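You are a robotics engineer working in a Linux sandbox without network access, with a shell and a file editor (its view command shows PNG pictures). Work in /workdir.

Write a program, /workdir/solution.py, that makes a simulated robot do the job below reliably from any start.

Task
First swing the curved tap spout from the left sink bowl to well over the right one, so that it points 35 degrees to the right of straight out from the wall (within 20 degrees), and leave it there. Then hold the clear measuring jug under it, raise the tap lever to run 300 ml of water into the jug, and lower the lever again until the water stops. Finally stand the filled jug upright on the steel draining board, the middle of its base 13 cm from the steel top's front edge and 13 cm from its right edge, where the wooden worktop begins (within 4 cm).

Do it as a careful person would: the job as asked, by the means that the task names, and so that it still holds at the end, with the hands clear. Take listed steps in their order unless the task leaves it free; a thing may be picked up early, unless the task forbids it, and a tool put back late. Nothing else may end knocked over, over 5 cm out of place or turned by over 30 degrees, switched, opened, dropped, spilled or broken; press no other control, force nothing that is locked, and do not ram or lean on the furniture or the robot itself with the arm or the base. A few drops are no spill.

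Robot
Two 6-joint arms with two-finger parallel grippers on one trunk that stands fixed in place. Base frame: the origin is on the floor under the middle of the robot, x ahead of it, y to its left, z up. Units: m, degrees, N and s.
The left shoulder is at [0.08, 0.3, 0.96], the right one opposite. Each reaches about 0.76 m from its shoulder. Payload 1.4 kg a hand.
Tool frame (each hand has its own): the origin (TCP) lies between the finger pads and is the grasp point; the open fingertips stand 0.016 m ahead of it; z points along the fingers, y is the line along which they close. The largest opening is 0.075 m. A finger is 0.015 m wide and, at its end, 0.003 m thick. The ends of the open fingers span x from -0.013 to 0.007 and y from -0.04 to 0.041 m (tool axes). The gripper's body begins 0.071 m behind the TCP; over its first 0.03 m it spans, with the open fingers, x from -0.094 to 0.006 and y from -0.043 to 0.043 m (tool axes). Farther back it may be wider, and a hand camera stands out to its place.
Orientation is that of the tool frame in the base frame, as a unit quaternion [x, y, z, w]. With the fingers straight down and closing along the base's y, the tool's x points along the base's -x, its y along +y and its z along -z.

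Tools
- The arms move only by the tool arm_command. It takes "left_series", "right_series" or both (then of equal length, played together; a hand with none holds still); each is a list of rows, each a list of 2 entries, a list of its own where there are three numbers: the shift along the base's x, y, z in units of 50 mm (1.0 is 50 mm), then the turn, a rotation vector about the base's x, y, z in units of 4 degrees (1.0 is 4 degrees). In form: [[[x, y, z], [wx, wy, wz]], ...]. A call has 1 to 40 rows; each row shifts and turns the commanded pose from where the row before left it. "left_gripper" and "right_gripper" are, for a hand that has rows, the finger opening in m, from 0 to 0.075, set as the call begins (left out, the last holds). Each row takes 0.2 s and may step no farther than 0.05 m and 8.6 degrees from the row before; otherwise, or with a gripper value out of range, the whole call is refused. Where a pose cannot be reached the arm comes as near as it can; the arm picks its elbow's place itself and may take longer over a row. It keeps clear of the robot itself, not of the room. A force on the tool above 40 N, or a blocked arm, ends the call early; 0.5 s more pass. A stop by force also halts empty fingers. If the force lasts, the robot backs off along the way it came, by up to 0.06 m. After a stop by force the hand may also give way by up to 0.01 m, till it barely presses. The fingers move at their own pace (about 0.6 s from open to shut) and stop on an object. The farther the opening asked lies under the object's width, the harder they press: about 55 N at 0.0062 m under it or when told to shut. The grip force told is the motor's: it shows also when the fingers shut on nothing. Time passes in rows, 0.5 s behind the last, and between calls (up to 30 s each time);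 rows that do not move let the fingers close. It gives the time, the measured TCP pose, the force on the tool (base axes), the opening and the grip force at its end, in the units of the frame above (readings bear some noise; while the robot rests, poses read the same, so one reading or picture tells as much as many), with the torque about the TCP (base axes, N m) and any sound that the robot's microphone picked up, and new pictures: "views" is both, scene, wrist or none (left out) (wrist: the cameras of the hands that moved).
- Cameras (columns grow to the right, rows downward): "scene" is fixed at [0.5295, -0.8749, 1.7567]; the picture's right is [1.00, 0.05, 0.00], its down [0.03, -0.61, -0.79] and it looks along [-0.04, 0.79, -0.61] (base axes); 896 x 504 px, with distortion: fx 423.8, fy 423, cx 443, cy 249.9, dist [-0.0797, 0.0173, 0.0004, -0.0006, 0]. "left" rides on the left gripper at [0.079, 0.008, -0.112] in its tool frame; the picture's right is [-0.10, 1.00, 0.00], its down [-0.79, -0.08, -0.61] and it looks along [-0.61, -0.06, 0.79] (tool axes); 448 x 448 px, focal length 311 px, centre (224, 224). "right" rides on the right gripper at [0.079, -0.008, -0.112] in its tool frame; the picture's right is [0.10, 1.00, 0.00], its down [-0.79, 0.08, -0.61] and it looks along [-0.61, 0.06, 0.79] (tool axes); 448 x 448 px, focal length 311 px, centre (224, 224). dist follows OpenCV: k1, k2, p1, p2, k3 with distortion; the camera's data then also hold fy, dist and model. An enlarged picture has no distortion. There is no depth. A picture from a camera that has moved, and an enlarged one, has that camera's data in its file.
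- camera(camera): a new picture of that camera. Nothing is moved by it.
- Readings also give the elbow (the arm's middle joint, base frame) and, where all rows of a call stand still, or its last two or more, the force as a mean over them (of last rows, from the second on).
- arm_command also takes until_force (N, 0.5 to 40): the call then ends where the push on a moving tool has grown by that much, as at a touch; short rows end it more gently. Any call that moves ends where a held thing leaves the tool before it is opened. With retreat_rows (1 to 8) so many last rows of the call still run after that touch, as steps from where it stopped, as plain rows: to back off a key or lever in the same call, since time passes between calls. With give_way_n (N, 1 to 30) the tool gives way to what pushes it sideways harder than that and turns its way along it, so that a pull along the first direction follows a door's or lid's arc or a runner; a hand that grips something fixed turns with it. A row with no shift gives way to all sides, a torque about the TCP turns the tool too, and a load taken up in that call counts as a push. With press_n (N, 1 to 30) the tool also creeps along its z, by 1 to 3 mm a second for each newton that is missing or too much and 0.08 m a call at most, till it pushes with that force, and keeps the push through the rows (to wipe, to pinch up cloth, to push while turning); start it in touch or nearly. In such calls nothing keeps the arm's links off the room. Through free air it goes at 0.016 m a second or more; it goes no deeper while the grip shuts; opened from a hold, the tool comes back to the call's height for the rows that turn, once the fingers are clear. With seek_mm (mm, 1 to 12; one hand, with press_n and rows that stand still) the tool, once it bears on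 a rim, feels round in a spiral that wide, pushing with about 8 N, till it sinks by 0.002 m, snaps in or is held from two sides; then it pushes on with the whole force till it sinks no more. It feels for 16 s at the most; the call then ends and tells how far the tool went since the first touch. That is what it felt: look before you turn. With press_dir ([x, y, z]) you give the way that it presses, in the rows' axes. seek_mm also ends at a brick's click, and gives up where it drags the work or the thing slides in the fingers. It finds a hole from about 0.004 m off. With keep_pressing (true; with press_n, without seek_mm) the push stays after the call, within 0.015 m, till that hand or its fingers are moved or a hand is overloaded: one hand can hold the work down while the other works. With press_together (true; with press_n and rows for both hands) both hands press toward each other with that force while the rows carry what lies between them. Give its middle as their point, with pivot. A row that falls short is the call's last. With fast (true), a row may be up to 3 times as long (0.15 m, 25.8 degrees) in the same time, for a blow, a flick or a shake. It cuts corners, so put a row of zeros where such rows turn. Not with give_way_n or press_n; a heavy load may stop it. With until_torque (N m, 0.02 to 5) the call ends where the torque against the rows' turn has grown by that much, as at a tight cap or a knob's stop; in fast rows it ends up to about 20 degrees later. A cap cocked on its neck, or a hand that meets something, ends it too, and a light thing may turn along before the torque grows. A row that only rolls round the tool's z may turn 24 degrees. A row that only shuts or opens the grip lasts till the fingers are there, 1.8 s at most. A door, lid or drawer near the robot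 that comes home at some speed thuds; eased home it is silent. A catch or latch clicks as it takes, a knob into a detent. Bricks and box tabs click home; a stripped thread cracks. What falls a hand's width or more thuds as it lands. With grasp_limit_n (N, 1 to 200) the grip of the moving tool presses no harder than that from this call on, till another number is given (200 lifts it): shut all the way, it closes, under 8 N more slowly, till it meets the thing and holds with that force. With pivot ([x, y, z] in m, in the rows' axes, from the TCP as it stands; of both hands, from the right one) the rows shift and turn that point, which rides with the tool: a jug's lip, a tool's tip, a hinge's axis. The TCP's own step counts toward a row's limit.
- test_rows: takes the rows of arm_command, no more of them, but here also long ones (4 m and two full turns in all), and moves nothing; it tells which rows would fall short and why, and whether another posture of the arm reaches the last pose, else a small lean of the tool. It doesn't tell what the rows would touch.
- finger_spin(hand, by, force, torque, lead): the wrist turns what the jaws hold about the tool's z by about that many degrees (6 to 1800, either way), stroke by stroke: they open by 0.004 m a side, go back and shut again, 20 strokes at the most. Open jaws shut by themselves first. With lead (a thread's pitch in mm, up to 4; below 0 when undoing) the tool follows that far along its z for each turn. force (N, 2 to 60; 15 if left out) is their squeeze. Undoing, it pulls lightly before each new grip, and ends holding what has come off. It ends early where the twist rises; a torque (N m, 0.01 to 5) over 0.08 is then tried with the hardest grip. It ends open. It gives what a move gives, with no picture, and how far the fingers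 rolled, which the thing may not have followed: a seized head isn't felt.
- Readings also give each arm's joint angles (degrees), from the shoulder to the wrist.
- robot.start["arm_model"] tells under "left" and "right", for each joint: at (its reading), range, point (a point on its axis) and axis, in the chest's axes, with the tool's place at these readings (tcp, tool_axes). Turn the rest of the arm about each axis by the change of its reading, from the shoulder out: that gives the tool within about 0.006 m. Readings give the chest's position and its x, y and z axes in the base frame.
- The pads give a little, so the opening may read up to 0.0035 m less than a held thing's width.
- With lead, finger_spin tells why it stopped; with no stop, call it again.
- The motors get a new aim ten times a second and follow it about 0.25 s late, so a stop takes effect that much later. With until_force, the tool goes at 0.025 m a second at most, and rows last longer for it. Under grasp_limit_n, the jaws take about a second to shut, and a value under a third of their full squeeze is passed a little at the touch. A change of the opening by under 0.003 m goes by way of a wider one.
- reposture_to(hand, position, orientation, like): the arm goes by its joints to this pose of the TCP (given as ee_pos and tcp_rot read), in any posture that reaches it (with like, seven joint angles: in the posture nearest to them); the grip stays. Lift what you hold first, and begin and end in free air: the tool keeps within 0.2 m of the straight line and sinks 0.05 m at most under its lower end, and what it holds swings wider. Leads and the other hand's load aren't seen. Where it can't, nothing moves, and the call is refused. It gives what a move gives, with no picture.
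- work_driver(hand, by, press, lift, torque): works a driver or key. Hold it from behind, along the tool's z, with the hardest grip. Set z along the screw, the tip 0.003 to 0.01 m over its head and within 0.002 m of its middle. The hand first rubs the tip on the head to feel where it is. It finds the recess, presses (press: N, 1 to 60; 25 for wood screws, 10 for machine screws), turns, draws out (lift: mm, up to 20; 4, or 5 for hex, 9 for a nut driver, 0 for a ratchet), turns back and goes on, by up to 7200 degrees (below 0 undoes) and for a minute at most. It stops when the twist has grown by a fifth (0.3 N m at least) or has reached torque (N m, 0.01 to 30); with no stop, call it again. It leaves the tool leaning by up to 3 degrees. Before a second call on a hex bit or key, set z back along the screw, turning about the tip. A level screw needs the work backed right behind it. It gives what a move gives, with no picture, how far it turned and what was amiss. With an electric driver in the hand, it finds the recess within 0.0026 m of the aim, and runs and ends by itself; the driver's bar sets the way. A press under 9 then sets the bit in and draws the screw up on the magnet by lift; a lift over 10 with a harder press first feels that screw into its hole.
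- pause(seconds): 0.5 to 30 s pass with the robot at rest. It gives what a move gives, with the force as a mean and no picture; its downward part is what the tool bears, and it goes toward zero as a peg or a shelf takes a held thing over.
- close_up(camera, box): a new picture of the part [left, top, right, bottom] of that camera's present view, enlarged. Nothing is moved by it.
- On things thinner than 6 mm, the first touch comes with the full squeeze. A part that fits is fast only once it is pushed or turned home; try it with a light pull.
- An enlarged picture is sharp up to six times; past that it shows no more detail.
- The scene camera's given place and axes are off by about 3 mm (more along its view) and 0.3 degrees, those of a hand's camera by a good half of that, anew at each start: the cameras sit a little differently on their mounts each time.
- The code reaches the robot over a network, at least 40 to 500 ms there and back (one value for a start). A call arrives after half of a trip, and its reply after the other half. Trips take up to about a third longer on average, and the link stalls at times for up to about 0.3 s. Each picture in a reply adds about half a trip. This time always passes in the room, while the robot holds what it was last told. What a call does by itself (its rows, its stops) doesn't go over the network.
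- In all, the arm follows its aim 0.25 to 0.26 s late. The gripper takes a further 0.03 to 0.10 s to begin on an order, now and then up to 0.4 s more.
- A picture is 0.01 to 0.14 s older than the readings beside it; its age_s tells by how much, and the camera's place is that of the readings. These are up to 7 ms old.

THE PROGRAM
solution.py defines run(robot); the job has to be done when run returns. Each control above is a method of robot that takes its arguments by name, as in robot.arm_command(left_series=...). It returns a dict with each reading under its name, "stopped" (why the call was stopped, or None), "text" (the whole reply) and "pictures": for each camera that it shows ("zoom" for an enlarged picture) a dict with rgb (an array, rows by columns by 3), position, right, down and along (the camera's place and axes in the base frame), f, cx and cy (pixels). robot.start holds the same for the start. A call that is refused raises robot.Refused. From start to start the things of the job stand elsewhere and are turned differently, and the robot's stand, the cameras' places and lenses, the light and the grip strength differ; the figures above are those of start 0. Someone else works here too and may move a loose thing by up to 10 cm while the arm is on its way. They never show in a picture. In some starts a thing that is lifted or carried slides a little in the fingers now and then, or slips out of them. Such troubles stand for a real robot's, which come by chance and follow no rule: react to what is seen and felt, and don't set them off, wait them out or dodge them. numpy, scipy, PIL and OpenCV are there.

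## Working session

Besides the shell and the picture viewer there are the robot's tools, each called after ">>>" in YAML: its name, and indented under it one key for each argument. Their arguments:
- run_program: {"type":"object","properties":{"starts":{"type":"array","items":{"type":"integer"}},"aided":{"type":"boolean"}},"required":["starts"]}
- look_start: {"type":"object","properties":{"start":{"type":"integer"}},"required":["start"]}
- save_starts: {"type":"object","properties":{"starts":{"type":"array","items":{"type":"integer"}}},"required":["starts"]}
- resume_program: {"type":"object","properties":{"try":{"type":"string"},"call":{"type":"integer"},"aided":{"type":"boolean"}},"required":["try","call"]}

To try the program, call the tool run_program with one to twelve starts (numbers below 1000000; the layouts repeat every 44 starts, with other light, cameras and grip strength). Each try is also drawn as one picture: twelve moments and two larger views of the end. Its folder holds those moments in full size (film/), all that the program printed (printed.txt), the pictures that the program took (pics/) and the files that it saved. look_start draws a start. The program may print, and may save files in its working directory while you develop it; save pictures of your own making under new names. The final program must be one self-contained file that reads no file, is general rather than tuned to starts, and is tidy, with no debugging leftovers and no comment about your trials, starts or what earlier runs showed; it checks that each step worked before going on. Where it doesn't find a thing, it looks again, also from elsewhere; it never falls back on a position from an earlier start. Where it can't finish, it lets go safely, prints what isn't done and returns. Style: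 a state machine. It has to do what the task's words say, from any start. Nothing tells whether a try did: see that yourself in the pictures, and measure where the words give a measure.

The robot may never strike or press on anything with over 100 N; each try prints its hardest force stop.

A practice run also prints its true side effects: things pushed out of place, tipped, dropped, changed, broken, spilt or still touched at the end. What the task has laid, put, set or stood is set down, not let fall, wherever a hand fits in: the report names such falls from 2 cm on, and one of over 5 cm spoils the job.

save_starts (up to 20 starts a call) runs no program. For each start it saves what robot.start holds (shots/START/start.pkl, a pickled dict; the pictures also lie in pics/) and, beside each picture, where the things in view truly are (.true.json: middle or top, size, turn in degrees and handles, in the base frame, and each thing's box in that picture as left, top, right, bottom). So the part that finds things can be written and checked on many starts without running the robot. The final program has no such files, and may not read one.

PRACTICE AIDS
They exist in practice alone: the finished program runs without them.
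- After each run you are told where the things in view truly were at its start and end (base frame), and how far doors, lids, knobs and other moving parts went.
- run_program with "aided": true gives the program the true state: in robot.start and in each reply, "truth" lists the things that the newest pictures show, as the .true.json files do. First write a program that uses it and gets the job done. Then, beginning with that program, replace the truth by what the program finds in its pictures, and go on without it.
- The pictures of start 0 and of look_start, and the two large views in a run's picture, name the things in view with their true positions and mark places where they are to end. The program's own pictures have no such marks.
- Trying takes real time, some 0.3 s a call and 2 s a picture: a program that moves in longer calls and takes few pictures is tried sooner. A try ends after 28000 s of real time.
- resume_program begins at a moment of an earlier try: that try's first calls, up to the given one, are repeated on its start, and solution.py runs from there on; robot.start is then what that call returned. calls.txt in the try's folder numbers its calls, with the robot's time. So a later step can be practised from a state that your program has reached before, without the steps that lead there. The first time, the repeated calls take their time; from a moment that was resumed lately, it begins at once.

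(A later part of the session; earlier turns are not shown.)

```bash
cd /workdir && cat src/40_job.py
```

```text
# ---------------------------------------------------------------- the job

GOAL = np.array([STEEL_FRONT + 0.13, STEEL_RIGHT + 0.13, BOARD_Z])
BOARD = (-0.48, -0.06), (-0.74, -0.34)
SPOUT_ANGLE = 35.0
VOLUME = 300.0
JUG_WEIGHT = 1.8
HANDLE_GRIP = hand_pose([0.0645, 0.0, 0.081], 180, 22)
OVER_HANDLE = hand_pose([0.12, 0.0, 0.165], 180, 48)
LEVER_GRIP = LEVER_PIVOT + 0.056 * UP
CARRY_HEIGHT = 0.062  # a jug that tips in the fingers still clears the board
STREAM_ROOM = 0.048
LEVER_PLAY, LEVER_FLOW = 4.8, 0.68  # degrees that the soft wrist loses; ml a row for each degree beyond them
LEVER_SHUT = [-6, -6, -3]  # presses it lightly to its stop
SINK_SEEN, KITCHEN_SEEN, SPOUT_SEEN, JUG_SEEN, SEAT_SEEN = 0.12, 0.16, 0.12, 0.11, 0.1
MOST_VISITS = 10


class Job:
    """A state machine: each state does one step, checks it and returns the state that follows."""

    def __init__(self, robot):
        self.link = Link(robot)
        self.visits = Counter()
        self.spout = self.jug = None  # as last seen
        self.seat = None  # how the jug sits in the fingers, while they are shut on its handle
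        self.on_lever = None  # the pose of the hand, while it is shut on the lever
        self.volume = 0.0  # ml, as last seen in the jug
        self.dosed = self.dosed_then = 0.0  # ml that the lever's strokes should have given: by now, and by that time
        self.misses = 0
        self.stopped_arm = None
        self.tap_shut = True
        self.at_tap = self.jug_stood = self.giving_up = False

    def run(self):
        state = self.locate_sink
        while state:
            try:
                self.visits[state] += 1
                if self.visits[state] > MOST_VISITS:
                    raise Trouble(f"{state.__name__.replace('_', ' ')} was tried too often")
                state = state()
            except Stopped as stop:
                self.stopped_arm, state = stop.arm, self.recover
            except Trouble as trouble:
                print(f"Can't go on: {trouble}.")
                state = None if self.giving_up else self.give_up
        self.report()

    def report(self):
        steps = {"swinging the spout over the right bowl": self.spout_swung,
                 f"running {VOLUME:.0f} ml into the jug": self.level_known and abs(self.volume - VOLUME) < 25,
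                 "shutting the tap": self.tap_shut,
                 "standing the jug at its place on the board": self.jug_stood}
        undone = [step for step, done in steps.items() if not done]
        print(f"Not done: {'; '.join(undone)}." if undone else "Done.", f"Water seen in the jug: {self.volume:.0f} ml.")

    def note(self, *words):
        pass

    @property
    def spout_swung(self):
        return self.spout is not None and abs(self.spout - SPOUT_ANGLE) < 9

    @property
    def filled(self):
        return self.volume > VOLUME - 18

    @property
    def level_known(self):
        return self.dosed == self.dosed_then

    @property
    def gain(self):
        """How much water has run for each ml dosed."""
        return (self.volume + 30) / (self.dosed_then + 30)

    @property
    def likely_volume(self):
        return self.volume + self.gain * (self.dosed - self.dosed_then)

    @property
    def weight(self):
        return JUG_WEIGHT + 0.00981 * self.likely_volume

    @property
    def least_lean(self):
        """How far the held jug has to lean away from the hand, so that the soft wrist can lift it without stalling."""
        return np.clip(16 * (self.weight - 4.1), -10, 20) - min(self.seat[4], 0)

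    @property
    def holding(self):
        return self.seat is not None and 0.012 < self.jug_arm.gap < 0.026

    @property
    def has_lever(self):
        return 0.005 < self.tap_arm.gap < 0.014

    @property
    def well_held(self):
        """Whether the jug has slid so little in the fingers that the hand's camera still sees its base."""
        return self.holding and self.seat[2] + 0.002 * self.seat[4] > -0.022

    @property
    def in_bowl(self):
        return self.stream_offset() < 0.18

    @property
    def held(self):
        """The jug's pose in the tool frame."""
        return HANDLE_GRIP.inverse() @ nudge(self.seat, HANDLE_MIDDLE)

    # ---- looking

    def look(self, arm, first=False):
        """A picture of the hand's camera. The kitchen in it tells the arm where its hand truly is."""
        view, hand, clear = arm.view(), arm.pose, not (arm is self.jug_arm and self.holding)
        kitchen, quality = find_kitchen(view, hand.p, *((0.015, 3.5, 3) if first else (0.005, 0.8, 0)))
        if quality < KITCHEN_SEEN + 0.05 and clear and not first:
            wide, wide_quality = find_kitchen(view, hand.p, 0.015, 3.5, 3)
            if wide_quality > quality + 0.03:
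                kitchen, quality = wide, wide_quality
        view.placed = quality > KITCHEN_SEEN
        if view.placed:
            arm.learn(kitchen.inverse() @ hand, clear)
            view.camera = arm.pose @ hand.inverse() @ view.camera
        self.note("look", arm.side, round(quality, 2), (1000 * (arm.pose.p - hand.p)).round(), turn_between(hand, arm.pose).round(1), *([arm.offsets[3:].round(1)] if first else []))
        return view

    def scene_view(self, points):
        picture = self.link.call("close_up", camera="scene", box=self.scene.box(points))["pictures"]["zoom"]
        return View(picture, self.to_sink)

    def see_jug(self, reach):
        """Looks for the standing jug where it was last seen and within reach of there. Tells how far it has moved."""
        whole, (x, y, _) = self.look(self.jug_arm), self.jug.p
        beaker = find_beaker(whole, (x - reach, x + reach), (y - reach, y + reach), self.likely_volume)
        view = self.jug_arm.view(whole.box(beaker.place(JUG_BOUNDS)))
        jug, quality = find_jug(view, beaker, self.jug, self.likely_volume)
        self.note("see jug", round(quality, 2), jug.p.round(3), round(azimuth_of(jug.R[:, 0])))
        if quality < JUG_SEEN:
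            return np.inf
        moved = np.linalg.norm(jug.place(HANDLE_MIDDLE) - self.jug.place(HANDLE_MIDDLE))
        self.jug = upright([*jug.place(0.07 * UP)[:2], BOARD_Z], azimuth_of(jug.R[:, 0]))
        return moved

    def see_seat(self, view):
        """Measures anew how the jug sits in the fingers."""
        seat, quality = fit_seat(view, self.jug_arm.pose @ HANDLE_GRIP.inverse(), self.seat, self.likely_volume)
        self.note("seat", round(quality, 2), (seat * [1000, 1000, 1000, 1, 1, 1]).round(1))
        if quality > SEAT_SEEN:
            self.seat = seat
        return quality > SEAT_SEEN

    def see_held_jug(self):
        return self.see_seat(self.look(self.jug_arm))

    def see_water(self):
        """Measures the water in the held jug, once it has come to rest. Tells whether it was seen."""
        arm, (least, most) = self.jug_arm, self.volume + np.array([0.6, 1.4]) * (self.dosed - self.dosed_then)
        for least, margin, clear_enough in (least, 30, 0.32), (self.volume, 100, 0.4):
            self.link.call("pause", seconds=1.5)
            whole = arm.view()
            if not (self.see_seat(whole) and self.well_held):
                continue
            view = arm.view(whole.box((arm.pose @ self.held).place(np.r_[ring(0.06, -0.004), ring(0.06, 0.07)])))
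            self.see_seat(view)
            volume, clearness = find_volume(view, arm.pose @ self.held, max(least - margin, 30), most + margin)
            self.note("water", volume, round(clearness, 2), "expected", round(self.likely_volume))
            if clearness > clear_enough:
                self.volume, self.dosed_then = volume, self.dosed
                return True
        return False

    # ---- planning

    def rest_pose(self, arm, azimuth=0.0, dip=35.0):
        return hand_pose(arm.mount + 0.33 * heading(azimuth) + 0.2 * UP, azimuth, dip)

    def out_of_sight_pose(self, rank):
        """A resting pose of the jug's arm that leaves the scene camera a clear view of the board."""
        arm, board = self.jug_arm, np.array([np.mean(BOARD[0]), np.mean(BOARD[1]), 1.0])
        sight = board + np.outer(np.linspace(0, 1, 30), self.scene.camera.p - board)

        def clearance(pose):
            return min(np.linalg.norm(sight - pose.place([0, 0, z]), axis=1).min() for z in (0, -0.2))

        poses = [self.rest_pose(arm, azimuth) for azimuth in (40, 0, -35, -70)]
        return sorted(poses, key=clearance, reverse=True)[rank]

    def outlet(self, angle, z):
        return z * UP - SPOUT_REACH * heading(angle)

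    def handle_ease(self, jug):
        arm, grip = self.jug_arm, jug @ HANDLE_GRIP
        off_worktop = grip.place(-TCP_FROM_WRIST)[1] - (STEEL_RIGHT - 0.09)
        return min(arm.ease(grip), arm.ease(jug @ OVER_HANDLE), 400 * off_worktop, 70 - abs(arm.joints(grip)[4]))

    def over_rim(self, pinch):
        return pinch.shifted(0.06 * UP - 0.05 * heading(azimuth_of(pinch.R[:, 2])))

    def plan_turn(self, jug):
        """A pinch on the rim, and where to stand the jug with it so that its handle faces the arm, or more nearly."""
        arm, places = self.jug_arm, []
        for x, y, off in product((-0.33, -0.27, -0.21), (-0.45, -0.53), range(-110, 111, 10)):
            spot = np.array([x, y, BOARD_Z])
            place = upright(spot, arm.bearing(spot) + 180 + off)
            ease = self.handle_ease(place)
            places.append((min(ease, 20) if ease > 12 else -abs(off) / 4, place))
        places.sort(key=lambda entry: -entry[0])
        best, best_score = None, -np.inf
        for dip, side, at in product((50, 40, 32), (1, -1), [*range(50, 141, 15), *range(-50, -141, -15)]):
            pinch = hand_pose(0.057 * heading(at) + 0.132 * UP, at + 90 * side, dip)

            def room(where):
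                return min(arm.ease(where @ pinch), arm.ease(self.over_rim(where @ pinch)))

            if room(jug) < 4:
                continue
            for merit, place in places:
                turn = azimuth_of((place @ pinch).R[:, 2]) - azimuth_of((jug @ pinch).R[:, 2])
                score = merit + 0.3 * dip - 0.03 * abs(turn) - 15 * np.linalg.norm(place.p - jug.p)
                if score > best_score and room(place) >= 4:
                    best, best_score = (pinch, place, turn), score
        if best is None:
            raise Trouble("the jug stands out of reach")
        return best

    def lifted(self, spot, azimuth):
        """The jug as it is carried over that spot, with its handle toward the azimuth."""
        jug = upright([*spot[:2], BOARD_Z + CARRY_HEIGHT], azimuth)
        return jug.turned(-max(self.least_lean, 0) * jug.R[:, 1], jug.place(-JUG_RADIUS * AHEAD))

    def over_bowl(self):
        spot = self.outlet(self.spout, 0.0)
        bearing = self.jug_arm.bearing(spot)
        return self.lifted(spot - 0.135 * heading(bearing), bearing + 180).shifted(0.003 * self.weight * UP)

    def under_spout(self):
        """The jug under the spout's mouth. Where the arm is short, it is held lower, leaning back and off centre."""
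        arm, spot = self.jug_arm, self.outlet(self.spout, 0.915) - 0.006 * LEFT
        bearing = arm.bearing(spot)
        for short in np.arange(0, 0.041, 0.002):
            jug = upright(spot - short * heading(bearing) - min(short, 0.025) * UP, bearing + 180)
            lean = max(min(500 * (0.016 - short), 0), self.least_lean)
            jug = jug.turned(lean * heading(bearing + 90), jug.p + JUG_HEIGHT * UP)
            if arm.ease(jug @ self.held.inverse()) > 1:
                break
        return jug

    def stream_offset(self):
        """How far from the middle of the jug's mouth the water would fall."""
        mouth = (self.jug_arm.pose @ self.held).place(JUG_HEIGHT * UP)
        return np.hypot(*(mouth - self.outlet(self.spout, 0.0))[:2])

    def at_lever(self, back=0.0, up=0.0):
        """The fingers round the lever. Where the arm is short, they point up a little and take it nearer their tips."""
        arm, bearing = self.tap_arm, self.tap_arm.bearing(LEVER_GRIP)
        for part in np.linspace(0, 1, 11):
            grip = hand_pose(LEVER_GRIP, bearing, 2 - 12 * min(1.4 * part, 1))
            grip = grip.shifted((0.005 - 0.013 * part) * grip.R[:, 2])
            if arm.ease(grip) > 1:
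                break
        return grip.shifted(-back * heading(bearing) + up * UP)

    # ---- states: getting ready

    def locate_sink(self):
        picture = self.link.call("camera", camera="scene")["pictures"]["scene"]
        sink, quality = find_sink(View(picture, NO_CHANGE))
        self.note("sink", round(quality, 2), sink.p.round(3))
        if quality < SINK_SEEN:
            return self.locate_sink
        self.to_sink = sink.inverse()
        self.scene = View(picture, self.to_sink)
        middle = np.array([-0.2, -0.2, BOARD_Z])
        self.tap_arm, self.jug_arm = (Arm(self.link, side, sink.place(middle) - middle) for side in ("left", "right"))
        return self.place_hands

    def place_hands(self):
        """Raises each hand to face the tap and finds out where it truly is."""
        for arm in self.tap_arm, self.jug_arm:
            if arm.pose.p[2] < 1.0:
                arm.glide(arm.pose.shifted((1.02 - arm.pose.p[2]) * UP))
            for more, dip in (0, 35), (-12, 27), (12, 42), (0, 20):
                arm.swing(self.rest_pose(arm, 0.6 * arm.bearing(0 * UP) + more, dip), grip=WIDE_OPEN)
                if self.look(arm, first=True).placed:
                    break
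            else:
                raise Trouble(f"the {arm.side} camera doesn't show the kitchen")
        if self.tap_arm.shortfall(self.at_lever()) > 0.025:
            raise Trouble("the lever is far out of the free hand's reach")
        return self.check_spout

    # ---- states: the spout

    def check_spout(self):
        arm, retries = self.tap_arm, self.visits[self.check_spout] - self.visits[self.swing_spout] - 1
        bearing = arm.bearing(0 * UP) + (0, 8, -8)[retries % 3]
        arm.swing(hand_pose(1.15 * UP - 0.31 * heading(bearing), bearing, -5))
        view = self.look(arm)
        angle, quality = find_spout(view)
        self.note("spout", round(angle, 1), round(quality, 2))
        if quality < SPOUT_SEEN or not view.placed:
            return self.check_spout
        self.spout = angle
        return self.seek_jug if self.spout_swung else self.swing_spout

    def swing_spout(self):
        """Puts the open fingers astride the spout's mouth and pushes it round."""
        arm, way = self.tap_arm, np.sign(SPOUT_ANGLE - self.spout)

        def astride(angle, pushing=0.0, back=0.0):
            outlet = self.outlet(angle, 1.176)
            bearing = arm.bearing(outlet)
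            pose = hand_pose(outlet, bearing + np.clip(angle - bearing, -10, 20), -10)
            return pose.shifted(pose.R @ [0, -0.026 * way * pushing, 0.01 - back])

        first, last = self.spout, SPOUT_ANGLE + 2.5 * way
        arm.glide(astride(first, back=0.09))
        self.look(arm)
        arm.glide(astride(first))
        arm.glide(astride(first, 1))
        arm.move(lambda t: astride(first + t * (last - first), 1), 0.015)
        arm.glide(astride(SPOUT_ANGLE))
        arm.glide(astride(SPOUT_ANGLE, back=0.1))
        return self.check_spout

    # ---- states: getting hold of the jug

    def seek_jug(self):
        """Looks over the whole board with the scene camera; if that fails twice, part by part with the hand's."""
        if self.misses < 2:
            self.jug_arm.swing(self.out_of_sight_pose(self.misses), grip=WIDE_OPEN)
            view = self.scene_view(np.r_[grid(*BOARD, BOARD_Z), grid(*BOARD, BOARD_Z + JUG_HEIGHT)])
            self.jug = find_beaker(view, *BOARD, self.likely_volume)
            self.note("scene jug", self.jug.p.round(3))
        elif self.misses < 6:
            quarters = grid(*(np.interp([0.25, 0.75], [0, 1], ends) for ends in BOARD), BOARD_Z)
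            self.jug = upright(quarters[self.misses - 2], 0)
        else:
            raise Trouble("the jug isn't to be seen on the board")
        return self.inspect_jug

    def inspect_jug(self):
        """Looks at the jug from close by, where it was last seen, and decides what to do with it."""
        arm, spot = self.jug_arm, self.jug.p
        bearing, distance = arm.bearing(spot), np.hypot(*(spot - arm.mount)[:2])
        above = (arm.mount + max(distance - 0.16, 0.22) * heading(bearing)) * [1, 1, 0] + 1.13 * UP
        arm.swing(hand_pose(above, bearing, 55), grip=WIDE_OPEN)
        if self.see_jug(0.12) == np.inf:
            self.misses += 1
            return self.seek_jug
        self.misses = 0
        if np.linalg.norm(self.jug.p - spot) > 0.04:
            return self.inspect_jug
        self.jug_stood = self.filled and np.linalg.norm(self.jug.p - GOAL) < 0.025
        if self.jug_stood or self.giving_up:
            return self.clear_hands
        return self.take_jug if self.handle_ease(self.jug) > 6 else self.turn_jug

    def turn_jug(self):
        """Pinches the rim and turns the jug so that its handle can be reached."""
        arm = self.jug_arm
        pinch, place, turn = self.plan_turn(self.jug)
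        self.note("turn", round(turn), place.p, round(azimuth_of(place.R[:, 0])), "dip", round(np.degrees(np.arcsin(-pinch.R[2, 2]))))
        turn_from = azimuth_of(self.jug.R[:, 0])
        arm.swing(self.over_rim(self.jug @ pinch), grip=0.055)
        if self.see_jug(0.05) > 0.025:
            return self.inspect_jug
        jug, azimuth = self.jug, azimuth_of(self.jug.R[:, 0])
        turn += wrap(turn_from - azimuth)

        def lifted(t):
            return upright(jug.p + t * (place.p - jug.p) + 0.018 * UP, azimuth + t * turn) @ pinch

        arm.glide((jug @ pinch).shifted(0.04 * UP))
        arm.glide(jug @ pinch, 0.015)
        arm.settle(jug @ pinch)
        arm.set_grip(0.0)
        if 0.002 < arm.gap < 0.01:
            arm.load = self.weight, pinch.inverse().place(0.07 * UP)
            arm.glide(lifted(0), 0.01)
            arm.move(lifted, 0.025)
            arm.load = None
            arm.glide(place @ pinch, 0.008)
            self.jug = place
        arm.set_grip(0.045)
        arm.glide(arm.pose.shifted(0.08 * UP), 0.015)
        return self.inspect_jug

    def take_jug(self):
        """Takes the handle deep between the fingers, so that their tips brace the jug's wall, and lifts it."""
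        arm = self.jug_arm
        arm.swing(self.jug @ OVER_HANDLE, grip=WIDE_OPEN)
        if self.see_jug(0.05) > 0.015:
            return self.inspect_jug
        arm.glide(self.jug @ HANDLE_GRIP, 0.018)
        arm.settle(self.jug @ HANDLE_GRIP)
        arm.set_grip(0.0)
        off = HANDLE_GRIP @ arm.pose.inverse() @ self.jug
        rise, tip = off.place(HANDLE_MIDDLE)[2] - HANDLE_MIDDLE[2], turn_between(NO_CHANGE, off)[1]
        self.seat = np.array([-0.0045, 0.0, rise, 0.0, tip, 0.0])
        if not (self.holding and self.see_held_jug()):
            return self.let_go
        jug = arm.pose @ self.held
        self.carry(self.lifted(jug.p, azimuth_of(jug.R[:, 0])), 0.01, 0.01)
        if not self.level_known:
            self.see_water()
        return self.stand_jug if self.filled else self.hold_under_spout

    def carry(self, jug, step=0.02, within=None, via=None):
        """Takes the held jug to that pose and checks that it is still in the fingers."""
        arm, grip = self.jug_arm, self.held.inverse()
        arm.load = self.weight, self.held.place(0.05 * UP)
        if via:
            arm.sweep(via @ grip, jug @ grip, step)
        else:
            arm.glide(jug @ grip, step)
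        if within:
            arm.settle(jug @ grip, within)
        if not self.holding:
            raise Stopped(arm)

    def let_go(self):
        """Opens the hand and draws it back from the handle."""
        arm = self.jug_arm
        jug = arm.pose @ self.held
        self.jug = upright([*jug.p[:2], BOARD_Z], azimuth_of(jug.R[:, 0]))
        arm.load = self.seat = None
        arm.set_grip(WIDE_OPEN)
        arm.glide(self.jug @ OVER_HANDLE, 0.018)
        return self.inspect_jug

    # ---- states: filling

    def hold_under_spout(self):
        """Takes the jug over the bowl and on under the spout. If it has slid, it is stood down to be taken anew."""
        for tries in range(5):
            if not (self.see_held_jug() and self.well_held):
                return self.stand_jug
            miss = np.linalg.norm((self.jug_arm.pose @ self.held).p - self.under_spout().p)
            self.note("under", (1000 * miss).round(), self.stream_offset())
            if (miss < 0.005 + 0.002 * tries or self.dosed) and self.stream_offset() < STREAM_ROOM - 0.005:
                return self.grip_lever
            if self.in_bowl:
                self.carry(self.under_spout(), 0.012, 0.004)
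            else:
                self.carry(self.over_bowl())
        raise Trouble("the jug can't be held under the spout")

    def grip_lever(self):
        """Shuts the fingers on the lever, but not with their very tips: it could slip out with the water running."""
        arm = self.tap_arm
        if not self.at_tap:
            arm.swing(self.at_lever(0.24, 0.08), grip=0.05)
            self.at_tap = True
            for back, up in (0.16, 0.04), (0.07, 0.01):
                arm.glide(self.at_lever(back, up))
                self.look(arm)
        arm.glide(self.at_lever(), 0.012)
        self.look(arm)
        arm.settle(self.at_lever())
        self.note("pin", (1000 * arm.pose.inverse().place(LEVER_GRIP)).round(1))
        if arm.pose.inverse().place(LEVER_GRIP)[2] > FINGERTIPS - 0.004:
            raise Trouble("the fingertips don't get round the lever")
        arm.set_grip(0.0)
        if not self.has_lever:
            return self.leave_lever
        self.on_lever = arm.aim
        return self.fill if self.tap_shut else self.leave_lever

    def lever_rows(self, *angles):
        """The hand's roll about the lever's pivot now and after each row, and the water (ml) that a row gives there."""
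        rolls = [-turn_between(self.on_lever, self.tap_arm.aim) @ AHEAD]
        for angle in angles:
            rolls += [*np.linspace(rolls[-1], angle, int(abs(angle - rolls[-1]) / 7.2) + 2)[1:]]
        return rolls, LEVER_FLOW * np.maximum(np.array(rolls) - LEVER_PLAY, 0)

    def turn_lever(self, *angles):
        """Rolls the hand, and the lever with it, through the angles in one call, and counts the water given."""
        arm, (rolls, flows), began = self.tap_arm, self.lever_rows(*angles), self.link.readings["t"]
        self.dosed, self.tap_shut = self.dosed + flows[1:].sum(), False
        arm.follow([arm.order_for(self.on_lever.turned(-roll * AHEAD, LEVER_PIVOT)) for roll in rolls[1:]])
        self.tap_shut = rolls[-1] < 0 and self.has_lever
        self.dosed += flows[0] * ((self.link.readings["t"] - began) / ROW_TIME - len(rolls[1:]))

    def fill(self):
        """Reads the level and runs the water in a burst that falls a little short of what is missing."""
        if not self.level_known:
            self.see_water()
        missing = VOLUME - self.volume
        ready = self.level_known and self.well_held and self.stream_offset() < STREAM_ROOM
        if missing < 7 or self.giving_up or not ready:
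            return self.leave_lever
        if self.dosed > 2.5 * VOLUME:
            raise Trouble("the water in the jug doesn't rise as it should")
        if self.dosed == 0:
            self.turn_lever(22, 22)
            self.turn_lever(*LEVER_SHUT)
        else:
            dose = min(130, missing - 2) / self.gain
            bursts = [[16 if dose > 30 else 12] * rows + LEVER_SHUT for rows in range(2, 25)]
            self.turn_lever(*min(bursts, key=lambda burst: abs(self.lever_rows(*burst)[1].sum() - dose)))
        self.note("dosed", round(self.dosed), round(self.gain, 2))
        self.jug_arm.load = self.weight, self.held.place(0.05 * UP)
        return self.fill if self.tap_shut else self.leave_lever

    def leave_lever(self):
        """Lets go of the shut lever and checks that the water has stopped."""
        arm = self.tap_arm
        if self.on_lever and self.has_lever:
            self.turn_lever(*LEVER_SHUT)
        self.on_lever = None
        arm.set_grip(0.05)
        if not self.tap_shut:
            return self.grip_lever
        arm.glide(self.at_lever(0.07, 0.01), 0.012)
        arm.glide(self.at_lever(0.24, 0.08))
        self.at_tap = False
        if not self.holding:
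            return self.let_go
        before, was_known = self.volume, self.level_known
        if self.dosed and self.see_water() and was_known:
            self.tap_shut = self.volume < before + 12
        if not self.tap_shut:
            return self.grip_lever
        arm.swing(self.rest_pose(arm, 10))
        return self.stand_jug if self.filled or self.giving_up or not self.level_known else self.hold_under_spout

    # ---- states: standing the jug

    def stand_jug(self):
        """Carries the jug out from under the spout and over to its place, and lowers it until the board bears it."""
        arm = self.jug_arm
        azimuth = max((arm.bearing(GOAL) + 180 + off for off in (-22, -28, 22, 28)),
                      key=lambda azimuth: min(self.handle_ease(upright(GOAL, azimuth)), 15))
        self.see_held_jug()
        self.carry(self.lifted(GOAL, azimuth), via=self.over_bowl() if self.in_bowl else None)
        self.see_held_jug()
        self.carry(self.lifted(GOAL, azimuth).shifted((0.02 - CARRY_HEIGHT) * UP), 0.01, 0.008)
        arm.load = None
        arm.glide(upright(GOAL - 0.002 * UP, azimuth) @ self.held.inverse(), 0.005)
        return self.let_go

    def clear_hands(self):
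        self.jug_arm.swing(self.rest_pose(self.jug_arm, 10))
        return None

    # ---- states: when something has gone wrong

    def recover(self):
        """After a move that ended early: gets the hand clear and picks the job up again."""
        arm = self.stopped_arm
        if self.at_tap:
            return self.leave_lever
        if arm is self.tap_arm and self.seat is None:
            arm.glide(arm.pose.shifted(-0.08 * arm.pose.R[:, 2]), 0.012)
            return self.check_spout
        if self.holding:
            return self.stand_jug if self.filled or self.giving_up else self.hold_under_spout
        if self.seat is not None:
            return self.let_go
        arm.load = None
        arm.set_grip(0.045)
        arm.glide(arm.pose.shifted(max(1.11 - arm.pose.p[2], 0.02) * UP), 0.012)
        return self.seek_jug if self.spout_swung else self.place_hands

    def give_up(self):
        """Shuts the tap and stands the jug down, if the hands have them."""
        self.giving_up = True
        self.visits.clear()
        if self.at_tap:
            return self.leave_lever
        return self.stand_jug if self.holding else None


def run(robot):
    Job(robot).run()
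```

```bash
cd /workdir && cat src/10_geometry.py src/20_arm.py
```

```text
"""Swings the spout over the right bowl, runs 300 ml into the measuring jug and stands it on the draining board."""
from collections import Counter, namedtuple
from itertools import pairwise, product

import cv2
import numpy as np
from scipy.ndimage import gaussian_filter1d, maximum_filter1d
from scipy.spatial.transform import Rotation

# ---------------------------------------------------------------- geometry (m, degrees)

UP = np.array([0.0, 0.0, 1.0])


class Pose(namedtuple("Pose", "p R")):
    """A place p and axes R (as columns)."""

    def __matmul__(self, other):
        return Pose(self.p + self.R @ other.p, self.R @ other.R)

    def inverse(self):
        return Pose(-self.R.T @ self.p, self.R.T)

    def place(self, points):
        return np.asarray(points) @ self.R.T + self.p

    def shifted(self, shift):
        return Pose(self.p + shift, self.R)

    def turned(self, rotation_vector, about):
        turn = rotation(rotation_vector)
        return Pose(about + turn @ (self.p - about), turn @ self.R)

    def towards(self, other, part):
        return Pose(self.p + part * (other.p - self.p), rotation(part * turn_between(self, other)) @ self.R)


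def rotation(vector):
    return Rotation.from_rotvec(np.radians(vector)).as_matrix()


def turn_between(a, b):
    return np.degrees(Rotation.from_matrix(b.R @ a.R.T).as_rotvec())


def heading(azimuth):
    return np.array([np.cos(np.radians(azimuth)), np.sin(np.radians(azimuth)), 0.0])


def azimuth_of(vector):
    return np.degrees(np.arctan2(vector[1], vector[0]))


def wrap(angle):
    return (angle + 180) % 360 - 180


def upright(position, azimuth):
    return Pose(np.asarray(position, float), rotation(azimuth * UP))


def hand_pose(position, azimuth, dip):
    """Fingers pointing along the azimuth and dip degrees down, closing level, with the hand's camera below them."""
    z = heading(azimuth) * np.cos(np.radians(dip)) - UP * np.sin(np.radians(dip))
    y = heading(azimuth + 90)
    return Pose(np.asarray(position, float), np.c_[np.cross(y, z), y, z])


# ---------------------------------------------------------------- the arms

MOUNT = {"left": np.array([0.06, 0.3, 0.96]), "right": np.array([0.06, -0.3, 0.96])}
SHOULDER, UPPER_ARM, FOREARM, WRIST, ELBOW_BEND = 0.02, 0.264, 0.2522, 0.074, 13.74
TCP_FROM_WRIST = np.array([0.0438, 0.0, 0.1664])
JOINT_LOW = np.array([-148.0, -60.0, 20.0, -88.0, -88.0, -118.0])
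JOINT_HIGH = np.array([148.0, 118.0, 170.0, 88.0, 88.0, 118.0])
JOINT_STIFFNESS = np.array([80.0, 80.0, 80.0, 10.0, 10.0, 10.0])  # N m per radian
LEAST_BEND = 13.0  # a straighter elbow can't be steered
FIRST_DOUBT, DRIFT = np.repeat([0.5, 3.0, 0.007], 3), np.repeat([0.15, 0.3, 0.0015], 3)  # arm, wrist, mount
WIDE_OPEN = 0.075
FINGERTIPS = 0.016  # ahead of the TCP
ROW_TIME = 0.2
FINGER = np.array([[0.008, 0, 0.017], [0.008, 0.004, 0.017], [-0.013, 0, 0.017], [0.007, 0.026, -0.056],
                   [0.007, 0, -0.07], [0.007, 0.026, -0.07], [-0.09, 0, -0.07]])
GRIPPER_FACE = np.array([[0.007, y, z] for y in (-0.1, 0.1) for z in (-0.062, -0.12)])


def joints_for(pose, least_bend=0.0):
    """The joint angles for a pose that is given from the arm's mount; beyond reach, those of the stretched arm."""
    wrist = pose.place(-TCP_FROM_WRIST)
    yaw = azimuth_of(wrist)
    out, side, z = heading(yaw), heading(yaw + 90), pose.R[:, 2]
    lean = np.arctan2(z @ out, z[2]) % (2 * np.pi)
    r, h = wrist @ out - WRIST * np.sin(lean) - SHOULDER, wrist[2] - WRIST * np.cos(lean)
    cosine = (r * r + h * h - UPPER_ARM**2 - FOREARM**2) / (2 * UPPER_ARM * FOREARM)
    bend = np.arccos(np.clip(cosine, -1, np.cos(np.radians(least_bend))))
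    lift = np.degrees(np.arctan2(r, h) - np.arctan2(FOREARM * np.sin(bend), UPPER_ARM + FOREARM * np.cos(bend)))
    elbow = np.degrees(bend) + ELBOW_BEND
    x = out * np.cos(lean) - UP * np.sin(lean)
    roll = np.degrees(np.arctan2(pose.R[:, 0] @ np.cross(z, x), pose.R[:, 0] @ x))
    return np.array([yaw, lift, elbow, wrap(np.degrees(lean) - lift - elbow), np.degrees(np.arcsin(z @ side)), roll])


def chain(q):
    """The tool's pose from the arm's mount, and a row for each joint: how a radian of it shifts and turns the tool."""
    out, side = heading(q[0]), heading(q[0] + 90)
    leans = np.radians([q[1], q[1] + q[2] - ELBOW_BEND, q[1] + q[2] + q[3]])
    links = np.outer(np.sin(leans), out) + np.outer(np.cos(leans), UP)
    points = np.cumsum([0 * UP, SHOULDER * out, *(links.T * [UPPER_ARM, FOREARM, WRIST]).T, 0 * UP], axis=0)
    x = np.cross(side, links[2])
    R = np.c_[x, side, links[2]] @ rotation([-q[4], 0, 0]) @ rotation([0, 0, q[5]])
    tool, axes = Pose(points[-1] + R @ TCP_FROM_WRIST, R), np.array([UP, side, side, side, -x, R[:, 2]])
    return tool, np.c_[np.cross(axes, tool.p - points), axes]


HOME = np.array([0.0, 5.0, 87.0, 88.0, 0.0, 0.0])  # straight ahead, with the fingers down
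HOME_MOTION = chain(HOME)[1][:, :3]


class Trouble(Exception):
    """A step that can't be done."""


class Stopped(Exception):
    """A move of that arm ended early."""

    def __init__(self, arm):
        self.arm = arm


class Link:
    """The robot, with its newest readings."""

    def __init__(self, robot):
        self.robot, self.readings, self.arms = robot, robot.start, []

    def call(self, control, **arguments):
        try:
            reply = getattr(self.robot, control)(**arguments)
        except self.robot.Refused as refusal:
            raise Trouble(f"{control} was refused: {refusal}") from refusal
        if "left_ee_pos" in reply:
            self.readings = reply
        return reply


class Arm:
    """One arm. Its poses are those that the hand truly has in the sink's frame, as far as its camera has shown."""

    def __init__(self, link, side, sink):
        self.link, self.side = link, side
        link.arms.append(self)
        self.mount = MOUNT[side] - sink
        self.offsets = np.zeros(6)  # of the joints, from their readings
        self.doubt = np.diag(FIRST_DOUBT**2)  # the covariance of offsets and mount
        self.load = None  # a weight (N) and its centre in the tool frame
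        self.told = self.read_joints

    def reading(self, name):
        return self.link.readings[f"{self.side}_{name}"]

    @property
    def gap(self):
        return self.reading("finger_gap")

    @property
    def read_pose(self):
        return Pose(np.array(self.reading("ee_pos")), Rotation.from_quat(self.reading("tcp_rot")).as_matrix())

    @property
    def read_joints(self):
        return joints_for(self.read_pose.shifted(-MOUNT[self.side]))

    @property
    def pose(self):
        return self.pose_at(self.read_joints)

    @property
    def aim(self):
        """Where the hand would be if its joints had no friction."""
        return self.pose_at(self.told + self.sag(self.told + self.sag(self.told)))

    def error(self, q):
        """The true joint angles less the readings q: the offsets, and what undoes the shift that they give at home."""
        motion, shift = chain(q)[1], self.offsets @ HOME_MOTION
        return self.offsets - np.linalg.solve(motion @ motion.T + 0.015**2 * np.eye(6), motion[:, :3] @ shift)

    def pose_at(self, q):
        return chain(q + self.error(q))[0].shifted(self.mount)

    def least_bend(self, pose):
        """The straightest that the elbow truly gets on the way to this pose; its error grows as the arm stretches."""
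        out = pose.place(-TCP_FROM_WRIST) - self.mount
        shift = np.radians(self.offsets) @ HOME_MOTION @ out / np.linalg.norm(out)
        bends = np.radians(np.arange(LEAST_BEND, 40))
        return np.degrees(bends + max(shift, 0) / 0.129 * bends / (bends**2 + 0.143**2)).min()

    def joints(self, pose):
        """The readings at which the hand is at this pose, or as near it as the arm reaches."""
        q = true = joints_for(pose.shifted(-self.mount), self.least_bend(pose))
        for _ in range(10):
            q = true - self.error(q)
        return q

    def shortfall(self, pose):
        return np.linalg.norm(self.pose_at(self.joints(pose)).p - pose.p)

    def sag(self, q):
        """How far the load bends the soft joints."""
        if self.load is None:
            return np.zeros(6)
        (tool, motion), (weight, centre) = chain(q + self.error(q)), self.load
        return np.degrees(motion @ np.r_[-weight * UP, np.cross(tool.R @ centre, -weight * UP)] / JOINT_STIFFNESS)

    def order_for(self, pose):
        q = self.joints(pose)
        return q - self.sag(q)

    def bearing(self, point):
        return azimuth_of(point - self.mount)

    def ease(self, pose):
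        """How far inside its range the arm is at this pose, in degrees; below zero it can't be reached."""
        true, wrist = joints_for(pose.shifted(-self.mount)), pose.place(-TCP_FROM_WRIST) - self.mount
        q = np.array([true, true - self.error(true)])
        return min((q - JOINT_LOW).min(), (JOINT_HIGH - q).min(), true[2] - ELBOW_BEND - self.least_bend(pose),
                   400 * (np.hypot(*wrist[:2]) - 0.13))

    def learn(self, seen, clearly):
        """A Kalman step for the offsets and the mount: the hand was seen at this pose, by things about 0.3 m ahead."""
        def miss_with(state):
            self.offsets, self.mount = state[:6], state[6:]
            pose = self.pose
            return np.r_[seen.p - pose.p, turn_between(pose, seen)]

        doubt, blur = self.doubt + np.diag(DRIFT**2), np.diag(np.repeat([0.0012, 0.2], 3) * (1 if clearly else 2))
        blur[:3, 3:] = np.cross(seen.R @ [-0.09, 0.0, 0.29], np.radians(blur[3:, 3:])).T
        state = before = np.r_[self.offsets, self.mount]
        for _ in range(3):
            slope = np.stack([miss_with(state) - miss_with(state + d) for d in 1e-4 * np.eye(9)], -1) / 1e-4
            miss = miss_with(state) + slope @ (state - before)
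            if miss @ np.linalg.solve(slope @ doubt @ slope.T + blur @ blur.T, miss) > 40:
                doubt = doubt + np.diag(FIRST_DOUBT**2) if clearly else doubt / 4
            gain = doubt @ slope.T @ np.linalg.inv(slope @ doubt @ slope.T + blur @ blur.T)
            state = before + gain @ miss
        self.offsets, self.mount, self.doubt = state[:6], state[6:], doubt - gain @ slope @ doubt

    def follow(self, orders, grip=None):
        """Plays the joint angles as rows, with more between them where a step is too long."""
        options, path = {} if grip is None else {f"{self.side}_gripper": grip}, [self.told]
        for order in np.clip(orders, JOINT_LOW, JOINT_HIGH):
            a, b = chain(path[-1])[0], chain(order)[0]
            extra = max(np.linalg.norm(b.p - a.p) / 0.047, np.linalg.norm(turn_between(a, b)) / 8.2)
            path += [*np.linspace(path[-1], order, int(extra) + 2)[1:]]
        for first in range(0, len(path) - 1, 40):
            part = path[first:first + 41]
            poses = [chain(q)[0] for q in part]
            rows = [[((b.p - a.p) / 0.05).tolist(), (turn_between(a, b) / 4).tolist()] for a, b in pairwise(poses)]
            reply = self.link.call("arm_command", **{f"{self.side}_series": rows}, **options)
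            self.told = part[-1]
            if reply["stopped"] or any("out of reach" in name for name in reply):
                for arm in self.link.arms if reply["stopped"] else [self]:
                    arm.told = arm.read_joints - arm.sag(arm.read_joints)
                raise Stopped(self)

    def trace(self, order_at, step, **options):
        """Follows the joint angles order_at(0..1) from where the arm was told to be, at about step m a row.

        Where the joints' errors change much it goes slower, since they change at a limited pace."""
        lag = self.told - order_at(0.0)
        path = np.clip([order_at(t) + (1 - t) * lag for t in np.linspace(0, 1, 61)], JOINT_LOW, JOINT_HIGH)
        poses = [chain(q)[0] for q in path]
        ways = [max(np.linalg.norm(b.p - a.p), 0.006 * np.linalg.norm(turn_between(a, b))) for a, b in pairwise(poses)]
        turns, slips = (np.abs(np.diff(angles, axis=0)).max(1) for angles in (path, [self.error(q) for q in path]))
        along = np.r_[0, np.cumsum(np.max([ways, 0.005 * turns, step / 0.8 * slips], axis=0))]
        times = np.linspace(0, 1, int(1.3 * along[-1] / step) + 3)[1:]
        eased = along[-1] * (times - 0.3 * np.sin(2 * np.pi * times) / (2 * np.pi))
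        self.follow(np.stack([np.interp(eased, along, joint) for joint in path.T], -1), **options)

    def move(self, pose_at, step, **options):
        self.trace(lambda t: self.order_for(pose_at(t)), step, **options)

    def glide(self, pose, step=0.025, **options):
        """Takes the tool to the pose along a straight line."""
        start = self.aim
        self.move(lambda t: start.towards(pose, t), step, **options)

    def swing(self, pose, step=0.035, **options):
        """Takes the tool to the pose with all joints turning evenly."""
        self.trace(lambda t, end=self.order_for(pose): end, step, **options)

    def sweep(self, via, pose, step):
        """Swings to via and glides on to the pose in one go: a loaded arm sags too far to halt at full stretch."""
        start, middle = self.told, self.order_for(via)

        def order_at(t):
            return start + 3 * t * (middle - start) if t < 1 / 3 else self.order_for(via.towards(pose, 1.5 * t - 0.5))

        self.trace(order_at, step)

    def settle(self, pose, within=0.004):
        """Asks for more until the tool, which friction holds back, is at the pose."""
        for _ in range(3):
            if not within < np.linalg.norm(self.pose_at(self.joints(pose)).p - self.pose.p) < 0.06:
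                break
            order = self.told + self.joints(pose) - self.read_joints
            order = joints_for(chain(order)[0], LEAST_BEND - 3)
            self.trace(lambda t: order, 0.02)

        self.follow([self.told] * 3, grip=opening)

    def view(self, box=None):
        """A new picture of the hand's camera, or of a part of it, with the hand itself left out."""
        if box is None:
            picture = self.link.call("camera", camera=self.side)["pictures"][self.side]
        else:
            picture = self.link.call("close_up", camera=self.side, box=box)["pictures"]["zoom"]
        view, hand = View(picture, self.pose @ self.read_pose.inverse()), self.pose
        for side in 1, -1:
            view.hide(hand.place((FINGER + [0, self.gap / 2, 0]) * [1, side, 1]))
        view.hide(hand.place(GRIPPER_FACE))
        return view
```

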